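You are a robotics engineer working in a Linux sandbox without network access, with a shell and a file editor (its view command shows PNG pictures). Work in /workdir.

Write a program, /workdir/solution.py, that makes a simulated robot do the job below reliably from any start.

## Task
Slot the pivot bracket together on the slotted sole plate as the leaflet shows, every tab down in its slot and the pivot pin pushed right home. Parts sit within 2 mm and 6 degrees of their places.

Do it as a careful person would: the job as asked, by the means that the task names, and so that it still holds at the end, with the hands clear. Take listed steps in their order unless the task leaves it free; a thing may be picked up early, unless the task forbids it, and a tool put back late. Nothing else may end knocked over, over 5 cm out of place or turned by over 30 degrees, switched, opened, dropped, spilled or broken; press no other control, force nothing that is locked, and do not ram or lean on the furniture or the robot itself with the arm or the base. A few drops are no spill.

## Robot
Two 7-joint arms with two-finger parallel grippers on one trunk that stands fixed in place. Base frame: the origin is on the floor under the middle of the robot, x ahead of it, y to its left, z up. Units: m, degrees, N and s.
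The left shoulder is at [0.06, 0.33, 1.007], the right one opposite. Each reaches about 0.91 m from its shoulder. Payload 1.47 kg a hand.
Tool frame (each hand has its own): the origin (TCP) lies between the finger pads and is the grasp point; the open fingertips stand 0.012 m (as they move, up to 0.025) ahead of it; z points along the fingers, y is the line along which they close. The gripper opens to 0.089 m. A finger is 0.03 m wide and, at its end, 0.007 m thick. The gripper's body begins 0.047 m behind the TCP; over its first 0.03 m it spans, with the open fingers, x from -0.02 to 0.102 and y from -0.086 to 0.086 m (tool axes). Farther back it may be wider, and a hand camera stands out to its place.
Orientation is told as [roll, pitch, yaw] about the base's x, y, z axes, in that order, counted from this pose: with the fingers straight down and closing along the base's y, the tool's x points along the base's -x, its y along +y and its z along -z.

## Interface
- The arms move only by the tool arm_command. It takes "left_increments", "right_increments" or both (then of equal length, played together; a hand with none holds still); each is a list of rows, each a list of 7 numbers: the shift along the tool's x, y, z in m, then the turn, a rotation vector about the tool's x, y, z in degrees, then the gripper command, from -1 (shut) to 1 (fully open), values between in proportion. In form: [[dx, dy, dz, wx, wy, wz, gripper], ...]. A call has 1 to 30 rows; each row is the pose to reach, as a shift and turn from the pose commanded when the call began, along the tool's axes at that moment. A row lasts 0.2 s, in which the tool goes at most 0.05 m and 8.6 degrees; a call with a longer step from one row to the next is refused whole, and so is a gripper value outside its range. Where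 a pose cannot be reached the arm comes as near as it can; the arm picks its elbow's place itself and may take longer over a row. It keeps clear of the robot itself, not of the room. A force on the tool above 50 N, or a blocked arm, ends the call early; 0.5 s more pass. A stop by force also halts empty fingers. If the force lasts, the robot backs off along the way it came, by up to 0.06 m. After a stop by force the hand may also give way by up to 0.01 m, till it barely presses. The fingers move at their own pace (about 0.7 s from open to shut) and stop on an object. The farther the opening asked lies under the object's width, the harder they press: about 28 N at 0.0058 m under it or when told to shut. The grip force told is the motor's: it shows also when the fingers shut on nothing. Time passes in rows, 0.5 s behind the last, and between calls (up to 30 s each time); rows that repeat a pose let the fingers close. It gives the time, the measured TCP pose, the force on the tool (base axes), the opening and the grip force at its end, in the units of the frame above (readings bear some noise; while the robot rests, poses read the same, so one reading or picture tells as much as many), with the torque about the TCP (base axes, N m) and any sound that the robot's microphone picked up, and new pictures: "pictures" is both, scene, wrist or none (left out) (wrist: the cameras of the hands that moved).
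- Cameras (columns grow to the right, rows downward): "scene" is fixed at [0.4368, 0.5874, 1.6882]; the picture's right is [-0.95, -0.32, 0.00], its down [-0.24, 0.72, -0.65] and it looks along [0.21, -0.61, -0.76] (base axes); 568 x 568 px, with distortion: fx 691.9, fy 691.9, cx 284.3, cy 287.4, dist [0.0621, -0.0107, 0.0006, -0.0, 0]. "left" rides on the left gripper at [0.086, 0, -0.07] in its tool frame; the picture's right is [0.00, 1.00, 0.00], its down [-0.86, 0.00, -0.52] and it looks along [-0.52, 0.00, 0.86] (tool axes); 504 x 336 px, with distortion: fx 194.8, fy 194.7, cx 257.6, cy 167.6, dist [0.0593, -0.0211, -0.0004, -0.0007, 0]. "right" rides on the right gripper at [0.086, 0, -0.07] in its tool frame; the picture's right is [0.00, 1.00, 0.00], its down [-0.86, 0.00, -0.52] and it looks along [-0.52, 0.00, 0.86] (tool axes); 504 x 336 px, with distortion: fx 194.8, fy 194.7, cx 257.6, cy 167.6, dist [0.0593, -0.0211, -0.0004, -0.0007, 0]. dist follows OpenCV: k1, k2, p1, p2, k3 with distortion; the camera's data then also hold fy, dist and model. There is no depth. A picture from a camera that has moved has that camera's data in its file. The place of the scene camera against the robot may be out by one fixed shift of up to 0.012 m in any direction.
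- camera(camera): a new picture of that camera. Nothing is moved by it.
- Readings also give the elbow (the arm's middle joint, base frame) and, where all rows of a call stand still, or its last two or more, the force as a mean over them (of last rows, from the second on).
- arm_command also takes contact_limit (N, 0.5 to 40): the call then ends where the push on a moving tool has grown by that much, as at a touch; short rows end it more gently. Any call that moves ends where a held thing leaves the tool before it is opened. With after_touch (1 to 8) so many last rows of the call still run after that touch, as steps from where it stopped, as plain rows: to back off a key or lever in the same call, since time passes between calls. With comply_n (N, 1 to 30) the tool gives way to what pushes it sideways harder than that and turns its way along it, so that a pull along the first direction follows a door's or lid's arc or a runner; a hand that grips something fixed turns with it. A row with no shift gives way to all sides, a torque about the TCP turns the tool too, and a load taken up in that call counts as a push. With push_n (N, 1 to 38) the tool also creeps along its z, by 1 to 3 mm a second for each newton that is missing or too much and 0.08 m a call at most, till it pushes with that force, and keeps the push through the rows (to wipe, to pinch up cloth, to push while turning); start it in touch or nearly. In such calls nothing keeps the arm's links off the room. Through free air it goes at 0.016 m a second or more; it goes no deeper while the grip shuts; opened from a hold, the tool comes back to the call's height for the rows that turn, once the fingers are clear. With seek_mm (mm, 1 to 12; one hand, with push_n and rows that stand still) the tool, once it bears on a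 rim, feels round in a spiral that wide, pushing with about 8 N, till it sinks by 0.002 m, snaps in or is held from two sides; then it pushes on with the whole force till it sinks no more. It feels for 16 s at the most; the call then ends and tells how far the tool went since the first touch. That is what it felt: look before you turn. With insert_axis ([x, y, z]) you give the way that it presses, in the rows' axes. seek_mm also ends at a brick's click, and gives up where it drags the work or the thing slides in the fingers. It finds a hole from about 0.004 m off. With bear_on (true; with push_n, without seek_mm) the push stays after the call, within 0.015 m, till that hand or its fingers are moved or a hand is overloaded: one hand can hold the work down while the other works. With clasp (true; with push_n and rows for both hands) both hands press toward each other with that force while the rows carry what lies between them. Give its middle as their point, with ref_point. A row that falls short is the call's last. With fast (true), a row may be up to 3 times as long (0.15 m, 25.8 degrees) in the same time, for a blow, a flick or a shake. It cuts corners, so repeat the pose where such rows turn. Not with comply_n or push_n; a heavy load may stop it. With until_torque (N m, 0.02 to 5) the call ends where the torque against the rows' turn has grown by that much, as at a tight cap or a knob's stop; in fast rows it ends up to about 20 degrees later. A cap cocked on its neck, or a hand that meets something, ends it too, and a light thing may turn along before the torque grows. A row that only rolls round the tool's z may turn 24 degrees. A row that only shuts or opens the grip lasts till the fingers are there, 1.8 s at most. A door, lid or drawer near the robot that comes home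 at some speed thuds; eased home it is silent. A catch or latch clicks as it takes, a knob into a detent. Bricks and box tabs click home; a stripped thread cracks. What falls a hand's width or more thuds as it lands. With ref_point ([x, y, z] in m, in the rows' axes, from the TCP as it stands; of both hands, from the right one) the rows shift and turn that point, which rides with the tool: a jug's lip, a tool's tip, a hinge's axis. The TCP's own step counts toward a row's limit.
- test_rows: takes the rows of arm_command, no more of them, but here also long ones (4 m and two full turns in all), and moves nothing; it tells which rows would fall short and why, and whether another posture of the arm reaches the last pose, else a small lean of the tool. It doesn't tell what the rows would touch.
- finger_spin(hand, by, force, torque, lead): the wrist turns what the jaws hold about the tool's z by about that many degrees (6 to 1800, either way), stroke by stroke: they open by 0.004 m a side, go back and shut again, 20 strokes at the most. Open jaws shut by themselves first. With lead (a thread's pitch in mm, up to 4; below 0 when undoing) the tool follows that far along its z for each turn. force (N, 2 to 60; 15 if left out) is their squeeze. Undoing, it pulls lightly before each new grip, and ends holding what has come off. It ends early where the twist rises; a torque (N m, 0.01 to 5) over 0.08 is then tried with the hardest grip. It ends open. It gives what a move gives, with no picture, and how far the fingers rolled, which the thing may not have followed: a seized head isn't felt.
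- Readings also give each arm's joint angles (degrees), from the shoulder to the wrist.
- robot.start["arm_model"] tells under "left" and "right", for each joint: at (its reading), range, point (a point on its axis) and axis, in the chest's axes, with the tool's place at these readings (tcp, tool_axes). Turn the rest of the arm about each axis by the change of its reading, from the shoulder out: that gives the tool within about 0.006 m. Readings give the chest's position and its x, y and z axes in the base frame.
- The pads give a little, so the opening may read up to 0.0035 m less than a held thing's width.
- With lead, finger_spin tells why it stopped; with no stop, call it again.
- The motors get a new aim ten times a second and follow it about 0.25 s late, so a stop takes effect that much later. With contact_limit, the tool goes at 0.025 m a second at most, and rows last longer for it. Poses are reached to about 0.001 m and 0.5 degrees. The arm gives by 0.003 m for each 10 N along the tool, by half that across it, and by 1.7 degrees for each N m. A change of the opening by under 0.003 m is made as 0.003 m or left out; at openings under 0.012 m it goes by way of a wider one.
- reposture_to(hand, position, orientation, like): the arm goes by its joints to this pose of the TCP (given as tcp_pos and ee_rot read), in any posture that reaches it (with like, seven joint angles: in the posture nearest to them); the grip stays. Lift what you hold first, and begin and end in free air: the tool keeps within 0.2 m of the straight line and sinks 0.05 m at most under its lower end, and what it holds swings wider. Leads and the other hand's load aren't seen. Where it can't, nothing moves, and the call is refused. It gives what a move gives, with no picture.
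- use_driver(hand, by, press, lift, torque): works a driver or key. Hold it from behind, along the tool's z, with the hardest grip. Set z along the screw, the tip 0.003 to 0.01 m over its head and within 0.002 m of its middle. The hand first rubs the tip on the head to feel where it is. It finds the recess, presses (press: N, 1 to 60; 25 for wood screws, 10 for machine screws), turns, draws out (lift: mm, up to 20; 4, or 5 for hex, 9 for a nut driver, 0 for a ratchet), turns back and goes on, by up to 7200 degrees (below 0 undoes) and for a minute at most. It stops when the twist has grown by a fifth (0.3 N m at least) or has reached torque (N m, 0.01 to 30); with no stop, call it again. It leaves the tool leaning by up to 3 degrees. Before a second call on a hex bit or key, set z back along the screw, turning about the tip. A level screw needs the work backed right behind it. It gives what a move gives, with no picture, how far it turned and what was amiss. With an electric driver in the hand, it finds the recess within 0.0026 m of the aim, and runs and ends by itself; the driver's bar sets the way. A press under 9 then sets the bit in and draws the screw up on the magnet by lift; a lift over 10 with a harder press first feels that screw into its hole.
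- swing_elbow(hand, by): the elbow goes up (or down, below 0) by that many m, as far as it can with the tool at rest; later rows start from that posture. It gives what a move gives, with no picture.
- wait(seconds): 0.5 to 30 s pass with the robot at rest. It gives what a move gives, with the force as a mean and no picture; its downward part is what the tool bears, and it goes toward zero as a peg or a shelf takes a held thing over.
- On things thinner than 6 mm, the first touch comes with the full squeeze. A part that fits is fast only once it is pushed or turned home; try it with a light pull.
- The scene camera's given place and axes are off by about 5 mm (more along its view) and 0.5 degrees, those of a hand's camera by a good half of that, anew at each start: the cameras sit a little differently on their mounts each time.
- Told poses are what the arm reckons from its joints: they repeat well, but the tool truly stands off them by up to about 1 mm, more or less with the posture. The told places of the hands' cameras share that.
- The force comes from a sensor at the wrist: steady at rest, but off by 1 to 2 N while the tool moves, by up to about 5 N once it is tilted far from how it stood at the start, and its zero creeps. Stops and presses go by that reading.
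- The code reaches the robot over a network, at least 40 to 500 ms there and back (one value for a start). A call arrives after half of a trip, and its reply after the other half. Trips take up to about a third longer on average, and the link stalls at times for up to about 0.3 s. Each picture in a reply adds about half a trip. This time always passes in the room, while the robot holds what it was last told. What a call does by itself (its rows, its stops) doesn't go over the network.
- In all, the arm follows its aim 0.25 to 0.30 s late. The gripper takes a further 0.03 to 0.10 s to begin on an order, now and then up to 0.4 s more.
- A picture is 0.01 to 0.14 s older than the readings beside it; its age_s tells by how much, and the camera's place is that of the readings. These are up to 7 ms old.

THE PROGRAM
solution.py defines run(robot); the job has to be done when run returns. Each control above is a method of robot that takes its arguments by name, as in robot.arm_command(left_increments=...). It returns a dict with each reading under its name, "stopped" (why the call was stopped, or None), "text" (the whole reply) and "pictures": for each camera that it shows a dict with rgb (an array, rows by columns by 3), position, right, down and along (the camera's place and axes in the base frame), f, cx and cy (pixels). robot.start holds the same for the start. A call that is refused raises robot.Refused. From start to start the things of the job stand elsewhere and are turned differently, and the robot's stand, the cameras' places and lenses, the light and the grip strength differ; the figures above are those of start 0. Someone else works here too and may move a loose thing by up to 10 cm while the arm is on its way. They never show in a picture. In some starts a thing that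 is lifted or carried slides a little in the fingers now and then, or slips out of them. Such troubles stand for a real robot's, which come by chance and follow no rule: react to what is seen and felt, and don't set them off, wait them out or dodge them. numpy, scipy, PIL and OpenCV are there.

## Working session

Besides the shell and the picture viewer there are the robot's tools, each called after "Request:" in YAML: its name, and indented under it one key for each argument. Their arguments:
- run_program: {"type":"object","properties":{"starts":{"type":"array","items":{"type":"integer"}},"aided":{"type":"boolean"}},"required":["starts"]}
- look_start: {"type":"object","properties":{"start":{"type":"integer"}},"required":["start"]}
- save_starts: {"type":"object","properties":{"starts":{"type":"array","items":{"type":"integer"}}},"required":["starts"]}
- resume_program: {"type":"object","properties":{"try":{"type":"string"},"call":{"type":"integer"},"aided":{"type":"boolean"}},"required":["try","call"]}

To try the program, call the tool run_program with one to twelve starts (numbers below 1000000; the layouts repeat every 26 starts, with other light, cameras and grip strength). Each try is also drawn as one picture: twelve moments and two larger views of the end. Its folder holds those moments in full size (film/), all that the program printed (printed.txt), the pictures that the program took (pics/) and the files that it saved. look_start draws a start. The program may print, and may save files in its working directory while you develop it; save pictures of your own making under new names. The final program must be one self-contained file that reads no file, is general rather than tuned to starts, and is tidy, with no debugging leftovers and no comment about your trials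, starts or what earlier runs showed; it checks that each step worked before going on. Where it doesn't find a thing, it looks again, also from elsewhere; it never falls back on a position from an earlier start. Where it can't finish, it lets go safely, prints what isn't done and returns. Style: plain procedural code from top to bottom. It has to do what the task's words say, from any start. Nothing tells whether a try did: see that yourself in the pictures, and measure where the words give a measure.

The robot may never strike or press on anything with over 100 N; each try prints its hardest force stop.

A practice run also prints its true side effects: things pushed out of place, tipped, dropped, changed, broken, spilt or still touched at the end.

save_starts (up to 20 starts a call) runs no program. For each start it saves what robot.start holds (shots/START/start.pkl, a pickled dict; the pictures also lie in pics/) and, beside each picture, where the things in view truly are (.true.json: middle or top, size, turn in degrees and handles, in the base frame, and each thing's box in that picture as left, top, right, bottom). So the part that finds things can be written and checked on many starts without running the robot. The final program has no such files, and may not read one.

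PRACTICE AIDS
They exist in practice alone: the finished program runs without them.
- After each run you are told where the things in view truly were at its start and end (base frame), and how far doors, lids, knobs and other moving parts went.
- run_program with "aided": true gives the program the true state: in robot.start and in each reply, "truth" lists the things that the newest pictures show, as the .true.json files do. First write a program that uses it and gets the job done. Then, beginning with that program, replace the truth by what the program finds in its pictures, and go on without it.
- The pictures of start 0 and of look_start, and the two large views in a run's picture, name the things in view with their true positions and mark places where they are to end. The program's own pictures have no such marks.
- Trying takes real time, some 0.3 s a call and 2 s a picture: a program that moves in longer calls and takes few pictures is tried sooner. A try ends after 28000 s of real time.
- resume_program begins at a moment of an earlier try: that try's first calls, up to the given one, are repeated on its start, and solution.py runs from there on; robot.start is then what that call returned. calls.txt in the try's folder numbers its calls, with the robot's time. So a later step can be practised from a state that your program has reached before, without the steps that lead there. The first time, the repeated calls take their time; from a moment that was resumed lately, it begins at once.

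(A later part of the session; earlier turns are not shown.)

```bash
cd /workdir && sed -n '/== aside/,$p' runs/016_start0/log.txt | grep -E "^ {0,3}[a-zA-Z=]|>>|seek" | grep -v "stopped in row\|^      " | cut -c1-200 | head -90; echo; tail -22 runs/016_start5/log.txt | cut -c1-220
```

```text
== aside right [ 0.612 -0.049  0.744] [ 0.54  -0.055  0.744]
   part fit boss 0.9 74 [0.59 0.53 0.09 0.   0.   0.  ]
   review sole 0.73834544589746 2933
plate [ 0.677 -0.02   0.745] 80
   == boss right [0.586 0.064 0.743] tilt 5
   part fit boss 0.9 78 [-0.03  0.22  0.09  0.    0.   -0.  ]
   held fit boss 0.75 44 [-0.38  0.05 -0.28 -0.    0.79  0.  ]
   sole fit 0.76 246 [ 0.67  0.34  0.48 -0.    0.   -0.  ]
   left -0.93 [ 0.21 -0.25 -0.93 -0.3  -0.   -0.19]
   seat fit boss 0.88 66 [ 0.28 -0.25 -0.8   0.92  0.32 -0.  ]
   == boss left [ 0.555 -0.12   0.744] tilt 5
   part fit boss 0.81 79 [-0.66  0.22 -0.26 -0.   -0.    0.  ]
   held fit boss 0.9 44 [-1.47  0.15 -1.6   0.01  0.54 -0.  ]
   sole fit 0.67 247 [ 0.56 -0.06 -0.54  0.04 -0.02 -0.09]
   left -0.59 [ 0.19 -0.22 -0.59  0.   -0.1   0.03]
   seat fit boss 0.77 66 [ 0.04 -0.36 -1.09 -0.   -0.76  0.  ]
   == boss right [ 0.54  -0.056  0.744] tilt 5
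   part fit boss 0.89 78 [-0.11 -0.    0.14  0.    0.    0.  ]
   held fit boss 0.75 44 [-0.55  0.06 -0.63 -0.    1.18 -0.  ]
   sole fit 0.78 296 [-0.86 -0.52  0.25 -0.03  0.03 -0.04]
   left -0.62 [-0.11 -0.16 -0.62 -0.1   0.   -0.24]
   seat fit boss 0.89 78 [ 0.12  0.06 -0.06 -0.12  0.77 -0.  ]
   == boss left [ 0.558 -0.166  0.744] tilt 15
   part fit boss 0.77 82 [ 0.2  -0.14 -0.24 -0.   -0.   -0.  ]
   held fit boss 0.74 48 [-1.28  0.07 -2.81 -0.01 -0.44 -0.  ]
   sole fit 0.78 263 [ 1.03 -0.22  0.1   0.05 -0.02  0.02]
   left 2.67 [ 0.47 -0.72  2.68 -0.1  -0.1   0.03]
   left -1.23 [ 0.51 -0.52 -1.19  0.19 -0.5  -1.3 ]
   seat fit boss 0.79 69 [-0.35 -0.15 -1.56  1.26 -1.69 -0.  ]
   == long rib left [0.76  0.195 0.749] tilt 10
   part fit long rib 0.77 282 [-1.07  0.56  0.7   0.   -0.   -0.18]
   held fit long rib 0.79 154 [-0.04  0.24  0.24 -0.09  0.03 -0.06]
   sole fit 0.66 305 [-0.04  0.5  -0.12  0.06 -0.02  0.12]
   left 0.15 [-0.24 -0.26  0.14  0.2   0.3   0.17]
   seat fit long rib 0.74 291 [-0.3   0.02  0.47 -0.04  0.14 -0.09]
   == long rib left [0.71  0.195 0.749] tilt 20
   part fit long rib 0.71 265 [-1.    0.74  0.8  -0.   -0.   -0.2 ]
   held fit long rib 0.74 163 [ 0.13  0.25  0.44 -0.07  0.11 -0.13]
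   sole fit 0.65 241 [-0.   -0.45 -0.25 -0.    0.03  0.  ]
   left 0.00 [-0.07  0.49  0.   -0.   -0.   -0.07]
   seat fit long rib 0.75 282 [ 0.4   0.59  0.07  0.   -0.21 -0.32]
   == cross rib left [0.66  0.195 0.749] tilt 5
   part fit cross rib 0.74 170 [-0.83  0.7   1.08 -0.    0.   -0.43]
   held fit cross rib 0.74 88 [ 0.92  0.51  1.3  -0.13 -0.03 -0.09]
   sole fit 0.75 252 [-0.08  0.1   0.57 -0.03 -0.04 -0.08]
   left 17.61 [ 0.32 -0.09 17.61 -0.1  -0.2   0.  ]
   left -0.99 [-0.3   0.32 -0.99 -0.    0.    0.41]
   seat fit cross rib 0.66 148 [-0.17  0.34 -0.16  1.18 -0.21  0.2 ]
   == cross rib left [0.61  0.195 0.749] tilt 10
   part fit cross rib 0.76 199 [-1.09  0.26 -0.16 -0.   -0.   -0.21]
   held fit cross rib 0.77 89 [ 0.67  0.45  1.41 -0.01  2.92 -0.05]
   sole fit 0.74 241 [-0.56 -0.17 -0.97  0.07  0.03 -0.05]
   left 23.33 [ 0.08  0.68 23.33  0.2   0.    0.29]
   left 4.73 [-0.99  1.01  4.72 -0.1   0.2   0.74]
   left 2.83 [-3.51  4.97  2.8  -0.1   0.7  -0.16]
   left 1.53 [-6.68  7.64  1.49 -0.67  0.92 -2.85]
   left 1.13 [-6.92  8.16  1.11  0.01  0.6  -1.04]
   seat fit cross rib 0.48 128 [ 0.    0.51 -4.29 -2.05 -1.58 -0.69]
   == deck right [ 0.67  -0.29   0.762] tilt 5
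   part fit deck 0.81 361 [ 0.9   0.3   0.33 -0.   -0.    0.05]
   held fit deck 0.69 311 [-0.16 -0.13 -0.13 -0.15  0.03  0.  ]
   sole fit 0.22 89 [ 0.3   0.78 -0.21 -0.    0.    0.02]
TROUBLE 532.2 deck the sole plate is not where it was
END still held

      look #22 left
       138.3 l n9 [0.758 0.094 0.919] e[-0.5 -0.6  0.4] a0.2 F[0.2, 0.2, 0.0] T[-0.03, 0.02, 0.0] w0.0 q7 -13 el0.19 s0.614  
         >> stops so far 1
      look #23 left
       140.8 l n9 [0.56  0.07  0.919] e[ 0.3  1.2 -0.8] a0.5 F[0.0, -0.2, 0.0] T[0.02, -0.01, 0.01] w0.0 q7 -14 el0.23 s0.446  
         >> stops so far 1
      look #24 left
       144.2 l n13 [0.44 0.36 0.99] e[0.2 0.4 0.1] a0.3 F[0.5, 0.1, -0.1] T[-0.02, 0.06, 0.0] w0.0 q7 20 el0.45 s0.382  
         >> stops so far 1
       146.2 r n7 [ 0.556 -0.321  0.919] e[-0.1  0.4  0. ] a0.5 F[0.7, -1.0, 0.0] T[0.15, 0.11, 0.05] w0.0 q7 -1 el-0.32 s0.382  
         >> stops so far 1
      look #25 right
       147.9 r n9 [ 0.756 -0.33   0.919] e[-125.3    7.6    4. ] a1.0 F[0.9, -1.2, -0.2] T[0.15, 0.12, 0.05] w0.0 q7 10 el-0.37 s0.573  stopped in row 6 (right hand): the arm was blocked; the commanded pose is now the me
         >> the right forearm leant on something, up to 41 N 
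         >> hardest press of base, trunk or arm so far 35 N
         >> stops so far 2
         >> stopped in row 6 (right hand) the arm was blocked; the commanded pose is now the measured one
END a move was cut short (stopped in row 6 (right hand): the arm was blocked)
       150.3 r n9 [ 0.44 -0.3   0.99] e[ 0.1 -1.2 -0.9] a0.2 F[0.4, -0.1, 0.3] T[0.01, 0.04, 0.01] w0.0 q7 -13 el-0.26 s0.382  
         >> the right forearm leant on something, up to 32 N 
         >> hardest press of base, trunk or arm so far 35 N
         >> stops so far 2
```

View /workdir/runs/016_start0/film.png

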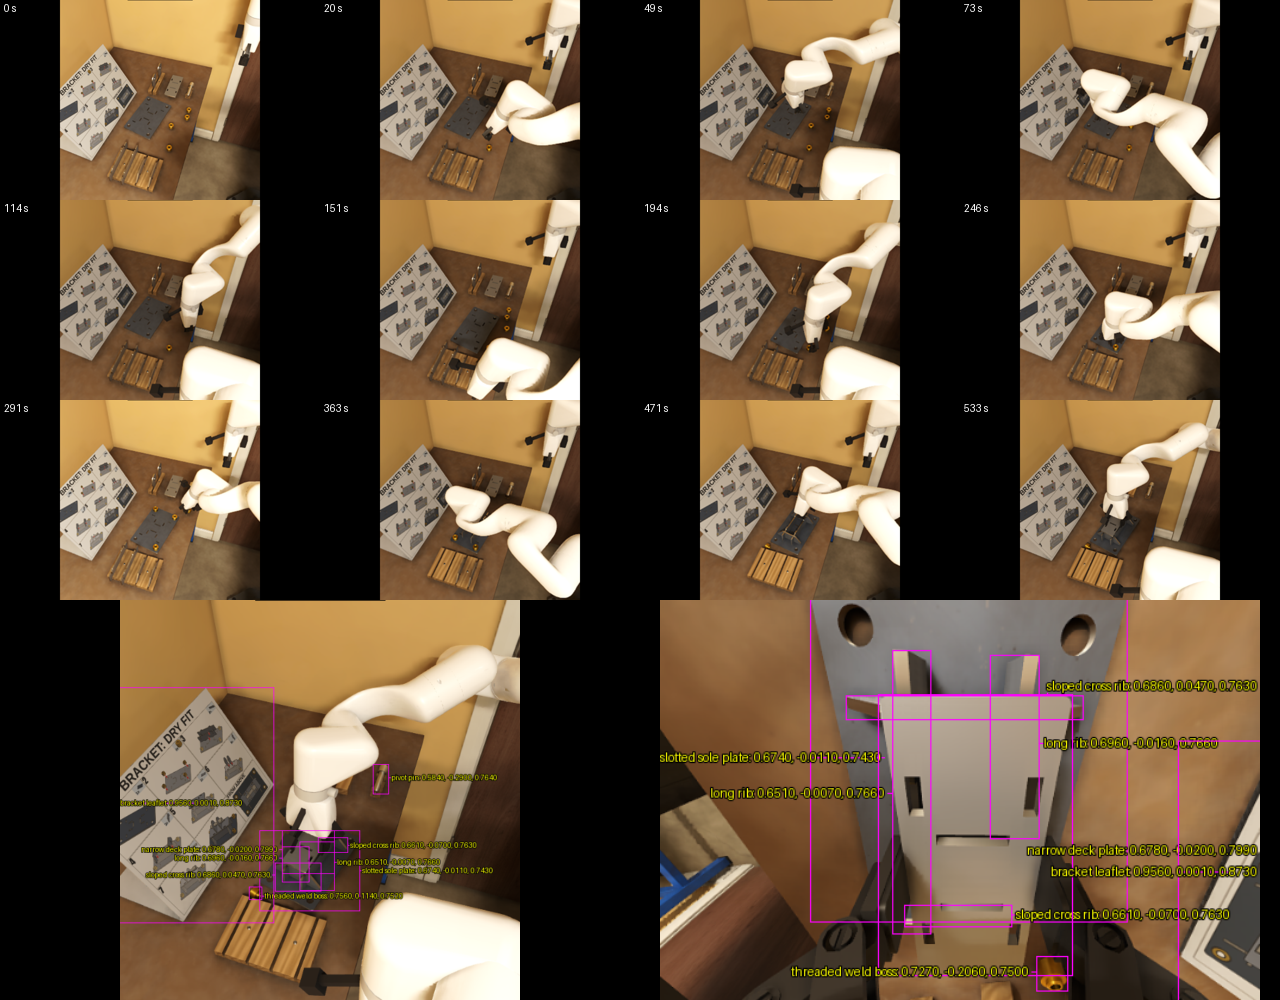

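```bash
cd /workdir && awk '/== cross rib/{c++} c>=1' runs/016_start0/log.txt | grep -v "stopped in row [0-9] (left hand) \|look" | cut -c1-250 | sed -n '12,60p' | grep -v "n[0-9][0-9] "; echo; sed -n '/look #15/,$p' runs/016_start5/log.txt | cut -c1-200 | head -28
```

```text
   left 17.61 [ 0.32 -0.09 17.61 -0.1  -0.2   0.  ]
       408.2 l n1 [0.687 0.04  0.809] e[ -0.4   0.4 -18.6] a0.5 F[-2.6, 0.8, 9.5] T[0.23, 0.33, -0.05] w5.3 q7 5 el0.17 s0.593 {'push_n': 8, 'seek_mm': 2} 
         >> the left tool went since the first touch [-0.0003, 0.0004, -0.0042]
   left -0.99 [-0.3   0.32 -0.99 -0.    0.    0.41]
       410.5 l n2 [0.686 0.04  0.79 ] e[0.2 0.  0. ] a0.1 F[-0.2, -0.9, -0.1] T[0.14, 0.0, 0.01] w16.1 q7 5 el0.17 s0.593  
       412.9 l n4 [0.687 0.041 0.835] e[-1.3  0.3 -6.9] a0.7 F[-0.8, -0.9, -0.2] T[0.14, -0.1, 0.01] w16.1 q7 5 el0.18 s0.596  
   seat fit cross rib 0.66 148 [-0.17  0.34 -0.16  1.18 -0.21  0.2 ]
   == cross rib left [0.61  0.195 0.749] tilt 10
   part fit cross rib 0.76 199 [-1.09  0.26 -0.16 -0.   -0.   -0.21]
       420.7 l n2 [0.611 0.198 0.83 ] e[-0.5  0.  -0.5] a0.4 F[0.2, -0.7, -0.2] T[0.1, 0.05, 0.0] w15.6 q7 -92 el0.28 s0.486  
       422.9 l n1 [0.611 0.198 0.795] e[ 0.5 -0.4  0.2] a0.3 F[0.3, -0.1, 0.1] T[0.03, 0.06, -0.01] w15.6 q7 -93 el0.28 s0.483 {'contact_limit': 6} 
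       424.4 l n2 [0.611 0.198 0.795] e[-0.4  0.3 -0.4] a0.5 F[-0.1, -0.3, 0.2] T[-0.03, 0.05, -0.01] w4.8 q7 -93 el0.28 s0.483  
       425.9 l n3 [0.611 0.198 0.815] e[-0.1 -0.2  0.2] a0.0 F[0.3, -0.9, -1.7] T[0.14, 0.05, -0.01] w4.8 q7 -92 el0.28 s0.486  
   held fit cross rib 0.77 89 [ 0.67  0.45  1.41 -0.01  2.92 -0.05]
   sole fit 0.74 241 [-0.56 -0.17 -0.97  0.07  0.03 -0.05]
       433.1 l n1 [ 0.665 -0.078  0.835] e[-0.5  0.4  0.4] a0.4 F[-0.7, -1.0, -1.1] T[0.15, -0.09, 0.02] w4.8 q7 18 el0.14 s0.619  
   left 23.33 [ 0.08  0.68 23.33  0.2   0.    0.29]
       453.4 l n1 [ 0.665 -0.078  0.814] e[ -0.8   0.7 -18.6] a0.6 F[1.1, -3.1, 6.8] T[0.17, -0.06, -0.14] w5.3 q7 19 el0.14 s0.618 {'push_n': 8, 'seek_mm': 2} 
         >> the left tool went since the first touch [-0.0006, 0.0007, -0.0047]
   left 4.73 [-0.99  1.01  4.72 -0.1   0.2   0.74]
       470.5 l n1 [ 0.664 -0.077  0.795] e[-1.4  4.3 -1.9] a1.0 F[-3.8, -1.1, 6.7] T[0.05, -0.14, 0.56] w5.3 q7 18 el0.14 s0.616 {'push_n': 8, 'seek_mm': 2} 
         >> the left tool went since the first touch [-0.0015, 0.0044, -0.0019]
         >> heard thud, thud, thud, thud
   left 2.83 [-3.51  4.97  2.8  -0.1   0.7  -0.16]
       487.6 l n1 [ 0.663 -0.073  0.793] e[-2.4  3.7 -1.3] a2.8 F[-4.3, -6.4, 8.7] T[0.11, 0.4, 0.15] w5.3 q7 15 el0.15 s0.614 {'push_n': 8, 'seek_mm': 2} 
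         >> the left tool went since the first touch [-0.0023, 0.0036, -0.0012]
   left 1.53 [-6.68  7.64  1.49 -0.67  0.92 -2.85]
       504.6 l n1 [ 0.66  -0.069  0.792] e[-0.5  0.  -0.4] a2.0 F[2.9, -1.0, 4.7] T[0.14, -0.42, -0.24] w5.3 q7 18 el0.15 s0.609 {'push_n': 8, 'seek_mm': 2} 
         >> the left tool went since the first touch [-0.0005, 0.0, -0.0004]
   left 1.13 [-6.92  8.16  1.11  0.01  0.6  -1.04]
       506.9 l n2 [ 0.66  -0.069  0.791] e[0.  0.1 0. ] a0.1 F[-0.5, -1.2, 0.1] T[0.18, -0.05, 0.03] w16.1 q7 17 el0.15 s0.609  
       508.3 l n3 [ 0.66  -0.069  0.836] e[-2.4 -0.1 -6.6] a0.8 F[-0.6, -0.9, -0.2] T[0.15, -0.08, 0.02] w16.1 q7 18 el0.15 s0.612  
   seat fit cross rib 0.48 128 [ 0.    0.51 -4.29 -2.05 -1.58 -0.69]
   == deck right [ 0.67  -0.29   0.762] tilt 5
       514.6 l n1 [0.44  0.36  0.989] e[ 0.2 -0.1  0.2] a0.3 F[0.0, -0.6, -0.3] T[0.09, 0.02, 0.0] w16.1 q7 11 el0.39 s0.381  
   part fit deck 0.81 361 [ 0.9   0.3   0.33 -0.   -0.    0.05]
       521.2 r n2 [ 0.67  -0.291  0.809] e[-0.2  0.1 -0.4] a0.3 F[0.2, -0.3, -0.3] T[0.05, 0.04, 0.0] w74.0 q7 -70 el-0.42 s0.536  
       523.4 r n1 [ 0.67  -0.291  0.774] e[ 0.4 -0.1  1.3] a0.2 F[0.1, -0.6, -0.3] T[0.1, 0.02, -0.01] w74.0 q7 -69 el-0.42 s0.534 {'contact_limit': 6} 
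       525.4 r n2 [ 0.67  -0.291  0.776] e[ 0.  -0.5 -0.2] a0.2 F[0.1, -0.5, -0.1] T[0.11, 0.06, -0.01] w60.0 q7 -69 el-0.42 s0.535  
       526.6 r n2 [ 0.67  -0.292  0.788] e[ 0.   0.  -0.1] a0.4 F[-0.1, -0.4, -3.7] T[0.06, -0.01, -0.01] w60.0 q7 -69 el-0.42 s0.537  
   held fit deck 0.69 311 [-0.16 -0.13 -0.13 -0.15  0.03  0.  ]
   sole fit 0.22 89 [ 0.3   0.78 -0.21 -0.    0.    0.02]

      look #15 left
        89.3 l n22 [0.44 0.36 0.99] e[-1.1 -0.7  0.7] a0.2 F[0.1, -0.2, 0.0] T[0.03, 0.01, 0.01] w88.8 q7 16 el0.42 s0.382  
        93.5 l n15 [0.642 0.117 0.789] e[ 0.7 -0.1  0.8] a0.4 F[0.3, 0.1, 0.0] T[-0.02, 0.03, -0.01] w0.0 q7 -109 el0.20 s0.410  
        95.4 l n1 [0.642 0.117 0.765] e[0.2 0.5 2.9] a0.3 F[-0.1, 0.0, 0.4] T[-0.01, 0.0, 0.0] w0.0 q7 -111 el0.18 s0.416 {'contact_limit': 4} stopped in row 1 (left hand): the force on the tool chang
         >> stopped in row 1 (left hand) the force on the tool changed by as much as was asked; the commanded pose now lies on the row's line, as far along as the tool got
        99.4 r n14 [ 0.62  -0.069  0.789] e[ 0.3  0.5 -0. ] a0.2 F[1.4, -3.0, 1.3] T[0.3, 0.25, 0.32] w0.0 q7 26 el-0.23 s0.408  
       101.3 r n1 [ 0.62  -0.069  0.765] e[ 0.1 -0.1  3.3] a0.2 F[1.2, -2.7, 0.8] T[0.27, 0.22, 0.3] w0.0 q7 25 el-0.22 s0.413 {'contact_limit': 4} stopped in row 1 (right hand): the force on the tool
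         >> stopped in row 1 (right hand) the force on the tool changed by as much as was asked; the commanded pose now lies on the row's line, as far along as the tool got
       106.7 l n24 [0.622 0.118 0.764] e[ 4.4 -0.3  5.5] a0.7 F[4.6, -0.1, 6.4] T[-0.02, -0.06, 0.03] w0.0 q7 -115 el0.18 s0.398  
       106.7 r n24 [ 0.6   -0.069  0.765] e[ 4.3 -0.7  4.9] a0.7 F[5.7, -2.6, 5.5] T[0.26, 0.17, 0.28] w0.0 q7 24 el-0.21 s0.396  
       108.0 l n3 [0.627 0.117 0.82 ] e[-3.4  0.  -5.5] a0.8 F[0.2, 0.2, 0.0] T[-0.03, 0.0, -0.01] w0.0 q7 -105 el0.21 s0.390  
       108.0 r n3 [ 0.604 -0.07   0.82 ] e[-3.9  0.2 -4.5] a0.8 F[1.5, -2.5, 1.1] T[0.22, 0.28, 0.29] w0.0 q7 25 el-0.24 s0.388  
       111.5 r n14 [ 0.44 -0.3   0.99] e[-1.2  0.1 -0.9] a0.3 F[0.5, -0.2, -0.1] T[0.04, 0.08, 0.01] w0.0 q7 -12 el-0.26 s0.382  
       114.3 l n10 [0.556 0.302 0.919] e[-0.6  0.7  0. ] a0.4 F[0.2, 0.1, -0.1] T[-0.02, 0.02, -0.01] w0.0 q7 2 el0.34 s0.382  
      look #16 left
       117.0 l n9 [0.756 0.283 0.919] e[-0.1 -1.  -0.5] a0.2 F[0.2, -0.2, 0.4] T[0.04, 0.03, 0.02] w0.0 q7 -17 el0.24 s0.575  
      look #17 left
       119.5 l n9 [0.758 0.094 0.919] e[ 0.3  0.5 -0.1] a0.3 F[0.2, 0.1, 0.2] T[0.0, 0.04, 0.01] w0.0 q7 -13 el0.20 s0.614  
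      look #18 left
       122.0 l n9 [0.56  0.07  0.919] e[-0.6  0.3 -0.5] a0.2 F[0.1, -0.1, -0.1] T[0.01, 0.01, 0.0] w0.0 q7 -11 el0.24 s0.446  
      look #19 left
       125.3 l n13 [0.44 0.36 0.99] e[0.1 0.5 0.7] a0.2 F[0.1, -0.1, -0.1] T[0.01, 0.01, 0.0] w0.0 q7 19 el0.44 s0.382  
       127.4 r n7 [ 0.556 -0.321  0.919] e[0.3 0.1 0.4] a0.2 F[0.7, -1.1, 0.2] T[0.14, 0.1, 0.05] w0.0 q7 -1 el-0.33 s0.382  
      look #20 right
       129.0 r n9 [ 0.756 -0.33   0.919] e[-128.6    4.5    3. ] a0.8 F[0.6, -1.2, -0.1] T[0.18, 0.1, 0.05] w0.0 q7 10 el-0.37 s0.573  stopped in row 5 (right hand): the arm was blocked (forearm on so
         >> the right forearm leant on something, up to 23 N 
         >> stops so far 1
         >> stopped in row 5 (right hand) the arm was blocked (forearm on something outside); the commanded pose is now the measured one
```

View /workdir/runs/016_start5/film.png

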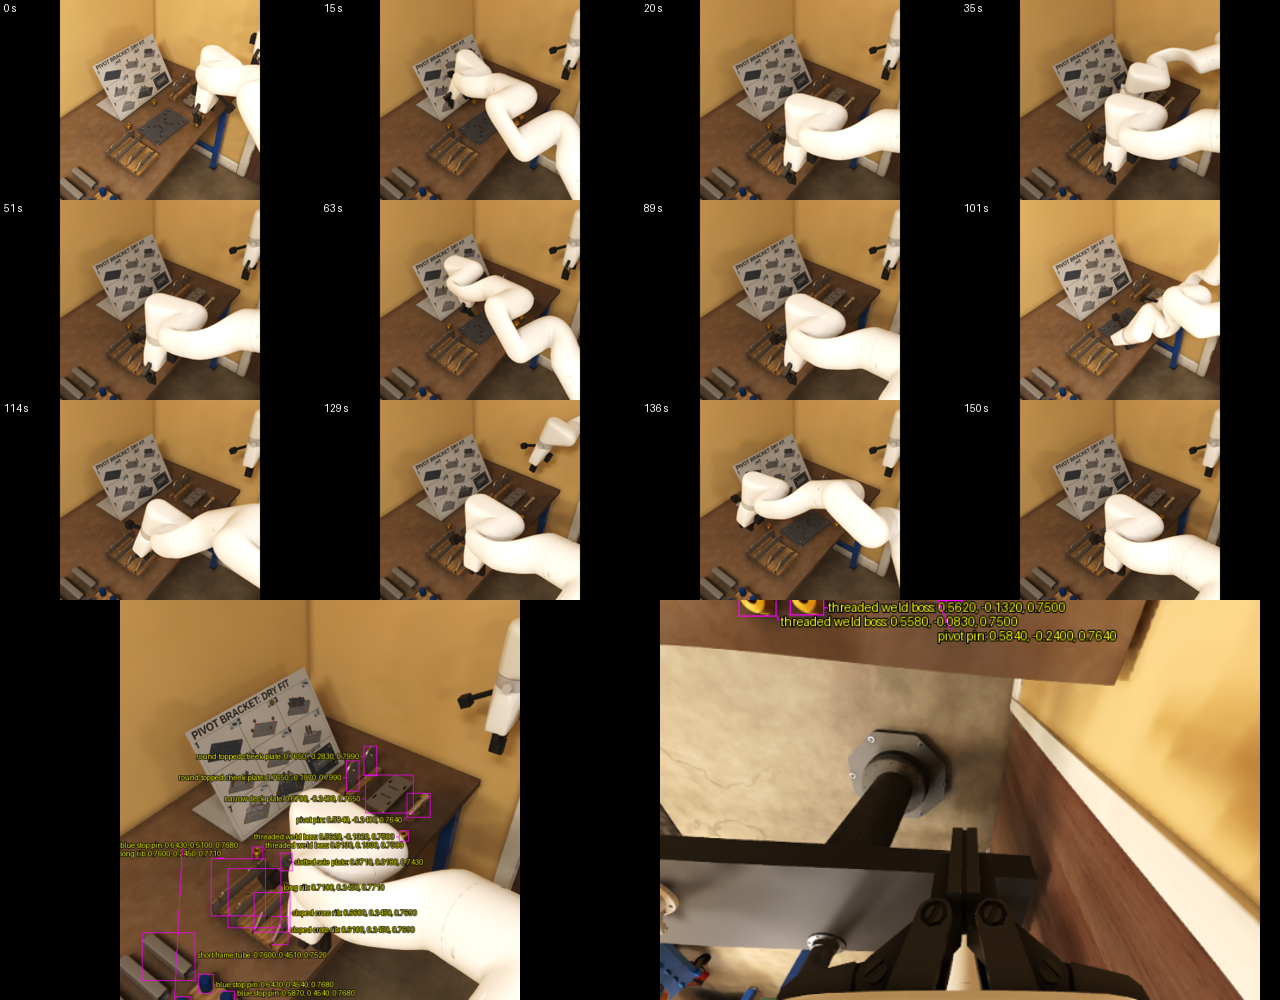

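```bash
cd /workdir; ls; wc -l src/*.py; cat build.sh; cat src/a_geom.py src/b_shapes.py
```

```text
build.sh
dev.py
e1.py
mkres.py
pics
runs
shots
solution.py
src
start0
t1.py
t2.py
t3.py
t4.py
t5.py
t6.py
t7.py
v
xlib.py
   80 src/a_geom.py
  120 src/b_shapes.py
  232 src/c_see.py
  221 src/d_move.py
  184 src/e_find.py
   97 src/f_plan.py
  109 src/g_handle.py
  106 src/h_plate.py
   49 src/y_main.py
   40 src/z_debug.py
 1238 total
cd /workdir; cat src/[a-y]_*.py > solution.py; [ "$1" = final ] || cat src/z_debug.py >> solution.py; python3 -m pyflakes solution.py 2>/dev/null; python3 -c "import solution"
"""Slots the pivot bracket together on its sole plate.

Order of the leaflet: sole plate, four bosses, two long ribs, two cross ribs,
deck, two cheeks, pivot pin. The parts are found by fitting their outlines to
the pictures of the hand cameras, and are felt into their slots.
Lengths are in m unless a name or comment says mm; poses are 4 x 4 matrices.
"""
import itertools

import cv2
import numpy as np
from scipy.optimize import least_squares, linear_sum_assignment
from scipy.spatial import ConvexHull, cKDTree
from scipy.spatial.transform import Rotation

MM = 0.001
DEG = np.pi / 180
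X, Y, Z = np.eye(3)


# ---------------------------------------------------------------- poses

def unit(v):
    v = np.asarray(v, float)
    return v / np.maximum(np.linalg.norm(v, axis=-1, keepdims=True), 1e-12)


def frame(axes, origin=(0, 0, 0)):
    pose = np.eye(4)
    pose[:3, :3], pose[:3, 3] = axes, origin
    return pose


def shift(*offset):
    return frame(np.eye(3), np.ravel(offset))


def turn(axis, degrees):
    return frame(cv2.Rodrigues(unit(axis) * degrees * DEG)[0])


def twist(six):
    """The pose for a shift (first three) and a rotation vector (last three)."""
    return frame(cv2.Rodrigues(np.array(six[3:], float))[0], six[:3])


def untwist(pose):
    return np.r_[pose[:3, 3], Rotation.from_matrix(pose[:3, :3]).as_rotvec()]


def inverse(pose):
    return frame(pose[:3, :3].T, -pose[:3, :3].T @ pose[:3, 3])


def carry(pose, points):
    return np.asarray(points, float) @ pose[:3, :3].T + pose[:3, 3]


def apart(a, b):
    """Distance (m) and angle (degrees) between two poses."""
    six = untwist(inverse(a) @ b)
    return np.linalg.norm(six[:3]), np.linalg.norm(six[3:]) / DEG


def heading(pose):
    return np.arctan2(pose[1, 0], pose[0, 0]) / DEG


def flat_pose(x, y, z, yaw):
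    return shift(x, y, z) @ turn(Z, yaw)


def between(a, b, share):
    six = untwist(inverse(a) @ b)
    return a @ twist(six * share)


def raised(pose, height):
    return shift(0, 0, height) @ pose


# ---------------------------------------------------------------- shapes of the kit
# A solid is an outline (mm) drawn out along a third axis; a shape is a list of solids.

LYING = np.eye(3)
STANDING = np.array([X, Z, -Y]).T
END_ON = np.array([Y, Z, X]).T
CELL = 0.25


def arc(x, y, radius, start=0, end=360):
    steps = max(3, int(abs(end - start) / 15))
    angles = np.linspace(start, end, steps + 1)[:steps + (end - start != 360)] * DEG
    return list(zip(x + radius * np.cos(angles), y + radius * np.sin(angles)))


def oblong(x, y, length, width, corner=0):
    a, b = length / 2 - corner, width / 2 - corner
    corners = [(x + a, y + b), (x - a, y + b), (x - a, y - b), (x + a, y - b)]
    if not corner:
        return corners
    return [p for k, c in enumerate(corners) for p in arc(*c, corner, 90 * k, 90 * k + 90)]


def mirrored(half):
    return half + [(-u, v) for u, v in half[::-1]]


def solid(loops, low, high, axes=LYING, round_=None, faces=(0, 1)):
    """Samples a solid's edges and draws its section, for fitting, sight lines and clearances."""
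    loops = [np.array(loop, float) for loop in loops]
    points, tangents = [], []
    for loop in loops:
        steps = np.roll(loop, -1, 0) - loop
        ways = unit(steps)
        for start, step, way, before in zip(loop, steps, ways, np.roll(ways, 1, 0)):
            length = np.linalg.norm(step)
            sharp = way @ before < 0.8
            if sharp and high - low > 3:
                for share in (0.3, 0.5, 0.7):
                    points.append([*start, low + share * (high - low)])
                    tangents.append(Z)
            if sharp and length < 3:
                continue
            count = max(1, round(length / (2.5 if length < 40 else 4)))
            for share, face in itertools.product((np.arange(count) + 0.5) / count, faces):
                points.append([*(start + share * step), (low, high)[face]])
                tangents.append([*way, 0])
    corner = loops[0].min(0) - 1
    size = np.ceil((loops[0].max(0) + 1 - corner) / CELL).astype(int)
    section = np.zeros(size[::-1], np.uint8)
    for k, loop in enumerate(loops):
        cv2.fillPoly(section, [np.round((loop - corner) / CELL * 16).astype(np.int32)], int(k == 0), shift=4)
    return dict(place=frame(axes), corner=corner, section=cv2.erode(section, np.ones((3, 3), np.uint8)) > 0,
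                distance=cv2.distanceTransform(1 - section, cv2.DIST_L2, 5) * CELL,
                low=np.r_[loops[0].min(0), low], high=np.r_[loops[0].max(0), high], round=round_,
                points=np.array(points) @ axes.T * MM, tangents=np.array(tangents) @ axes.T)


def cylinder(radius, low, high, axes=LYING, bore=0, faces=(0, 1)):
    loops = [arc(0, 0, radius)] + ([arc(0, 0, bore)] if bore else [])
    return solid(loops, low, high, axes, radius, faces)


def block(x, y, z):
    """A box from its three ranges (mm)."""
    return solid([oblong(np.mean(x), np.mean(y), x[1] - x[0], y[1] - y[0])], *z, faces=(1,))


def moved(shape, pose):
    return [dict(body, place=pose @ body["place"], points=carry(pose, body["points"]),
                 tangents=body["tangents"] @ pose[:3, :3].T) for body in shape]


def at_mm(x, y, z, yaw=0):
    return flat_pose(x * MM, y * MM, z * MM, yaw)


FOUR = [(1, 1), (-1, 1), (-1, -1), (1, -1)]
CHEEK_SLOTS = [oblong(20 * s, 0, 5.5, 30.5) for s in (1, -1)]
SHAPES = {
    "sole": [solid([oblong(0, 0, 220, 140, 6)] + CHEEK_SLOTS
                   + [arc(92 * a, 52 * b, 7.8) for a, b in FOUR]
                   + [oblong(36 * a, 22 * b, 20.5, 5.5) for a, b in FOUR]
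                   + [oblong(60 * a, 44 * b, 5.5, 16.5) for a, b in FOUR], -6, 0, faces=(1,))],
    "boss": [cylinder(12, 0, 15, bore=4.5), cylinder(7.5, -5, 0, faces=(0,))],
    "long rib": [solid([mirrored([(26, 0), (26, -3.5), (27.5, -5), (44.5, -5), (46, -3.5), (46, 0), (80, 0),
                                  (80, 40), (64.3, 40), (62.8, 38.5), (62.8, 19.7), (57.2, 19.7),
                                  (57.2, 38.5), (55.7, 40), (48, 40), (48, 43.5), (46.5, 45), (33.5, 45),
                                  (32, 43.5), (32, 40)])], -2.5, 2.5, STANDING)],
    "cross rib": [solid([mirrored([(17.7, 0), (19.2, 1.5), (19.2, 20.3), (24.8, 20.3), (24.8, 1.5), (26.3, 0),
                                   (36, 0), (36, -3.5), (37.5, -5), (50.5, -5), (52, -3.5), (52, 0), (58, 0),
                                   (58, 10), (32, 40)])], -2.5, 2.5, STANDING)],
    "deck": [solid([oblong(0, 0, 150, 60, 4)] + CHEEK_SLOTS
                   + [oblong(40 * a, 22 * b, 16.5, 5.5) for a, b in FOUR], 0, 6)],
    "cheek": [solid([[(-26, 0), (-15, 0), (-15, -48.5), (-13.5, -50), (13.5, -50), (15, -48.5), (15, 0), (26, 0)]
                     + arc(0, 30, 26, 0, 180), arc(0, 30, 8.4)], -2.5, 2.5, STANDING)],
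    "pin": [cylinder(8, -65, 0, END_ON, faces=(0,)), cylinder(12, 0, 23.5, END_ON)],
    "rib rack": [block((-65, 65), y, (0, 20)) for y in ((-95, -78), (-72, -28), (-22, 22), (28, 72), (78, 95))],
    "cheek rack": [block((-75, 75), y, (0, 28)) for y in ((-22, -3), (3, 22))],
    "pin cradle": [block(x, y, (-24, 2)) for x in ((-62, -54), (-12, -4)) for y in ((-13, -9), (9, 13))],
}
PIN_PLAN = [solid([[(-66, -8), (0, -8), (0, -12), (24, -12), (24, 12), (0, 12), (0, 8), (-66, 8)]], -1, 0, faces=(1,))]

# Height of each thing's origin over the bench as it is laid out, and the parts that the racks hold.
STANDS = {"sole": 0.006, "boss": 0.005, "deck": 0.022, "pin": 0.024, "rib rack": 0, "cheek rack": 0}
RACKED = {"rib rack": [("cross rib", at_mm(0, -75, 11)), ("cross rib", at_mm(0, -25, 11)),
                       ("long rib", at_mm(0, 25, 11)), ("long rib", at_mm(0, 75, 11))],
          "cheek rack": [("cheek", at_mm(-43, 0, 56)), ("cheek", at_mm(43, 0, 56))]}

# Where the parts go, in the frame of the sole plate's top face, in the leaflet's order.
SEATS = {"boss": [at_mm(92 * a, 52 * b, 0) for a, b in FOUR],
         "long rib": [at_mm(0, 22, 0), at_mm(0, -22, 0)],
         "cross rib": [at_mm(60, 0, 0, 90), at_mm(-60, 0, 0, 90)],
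         "deck": [at_mm(0, 0, 40)],
         "cheek": [at_mm(20, 0, 46, 90), at_mm(-20, 0, 46, 90)],
         "pin": [at_mm(22.5, 0, 76), at_mm(-22.5, 0, 76, 180)]}
NEEDED = {"boss": 4, "long rib": 2, "cross rib": 2, "deck": 1, "cheek": 2, "pin": 1}
THICKNESS = {"boss": 0.024, "long rib": 0.005, "cross rib": 0.005, "deck": 0.06, "cheek": 0.005, "pin": 0.024}
```

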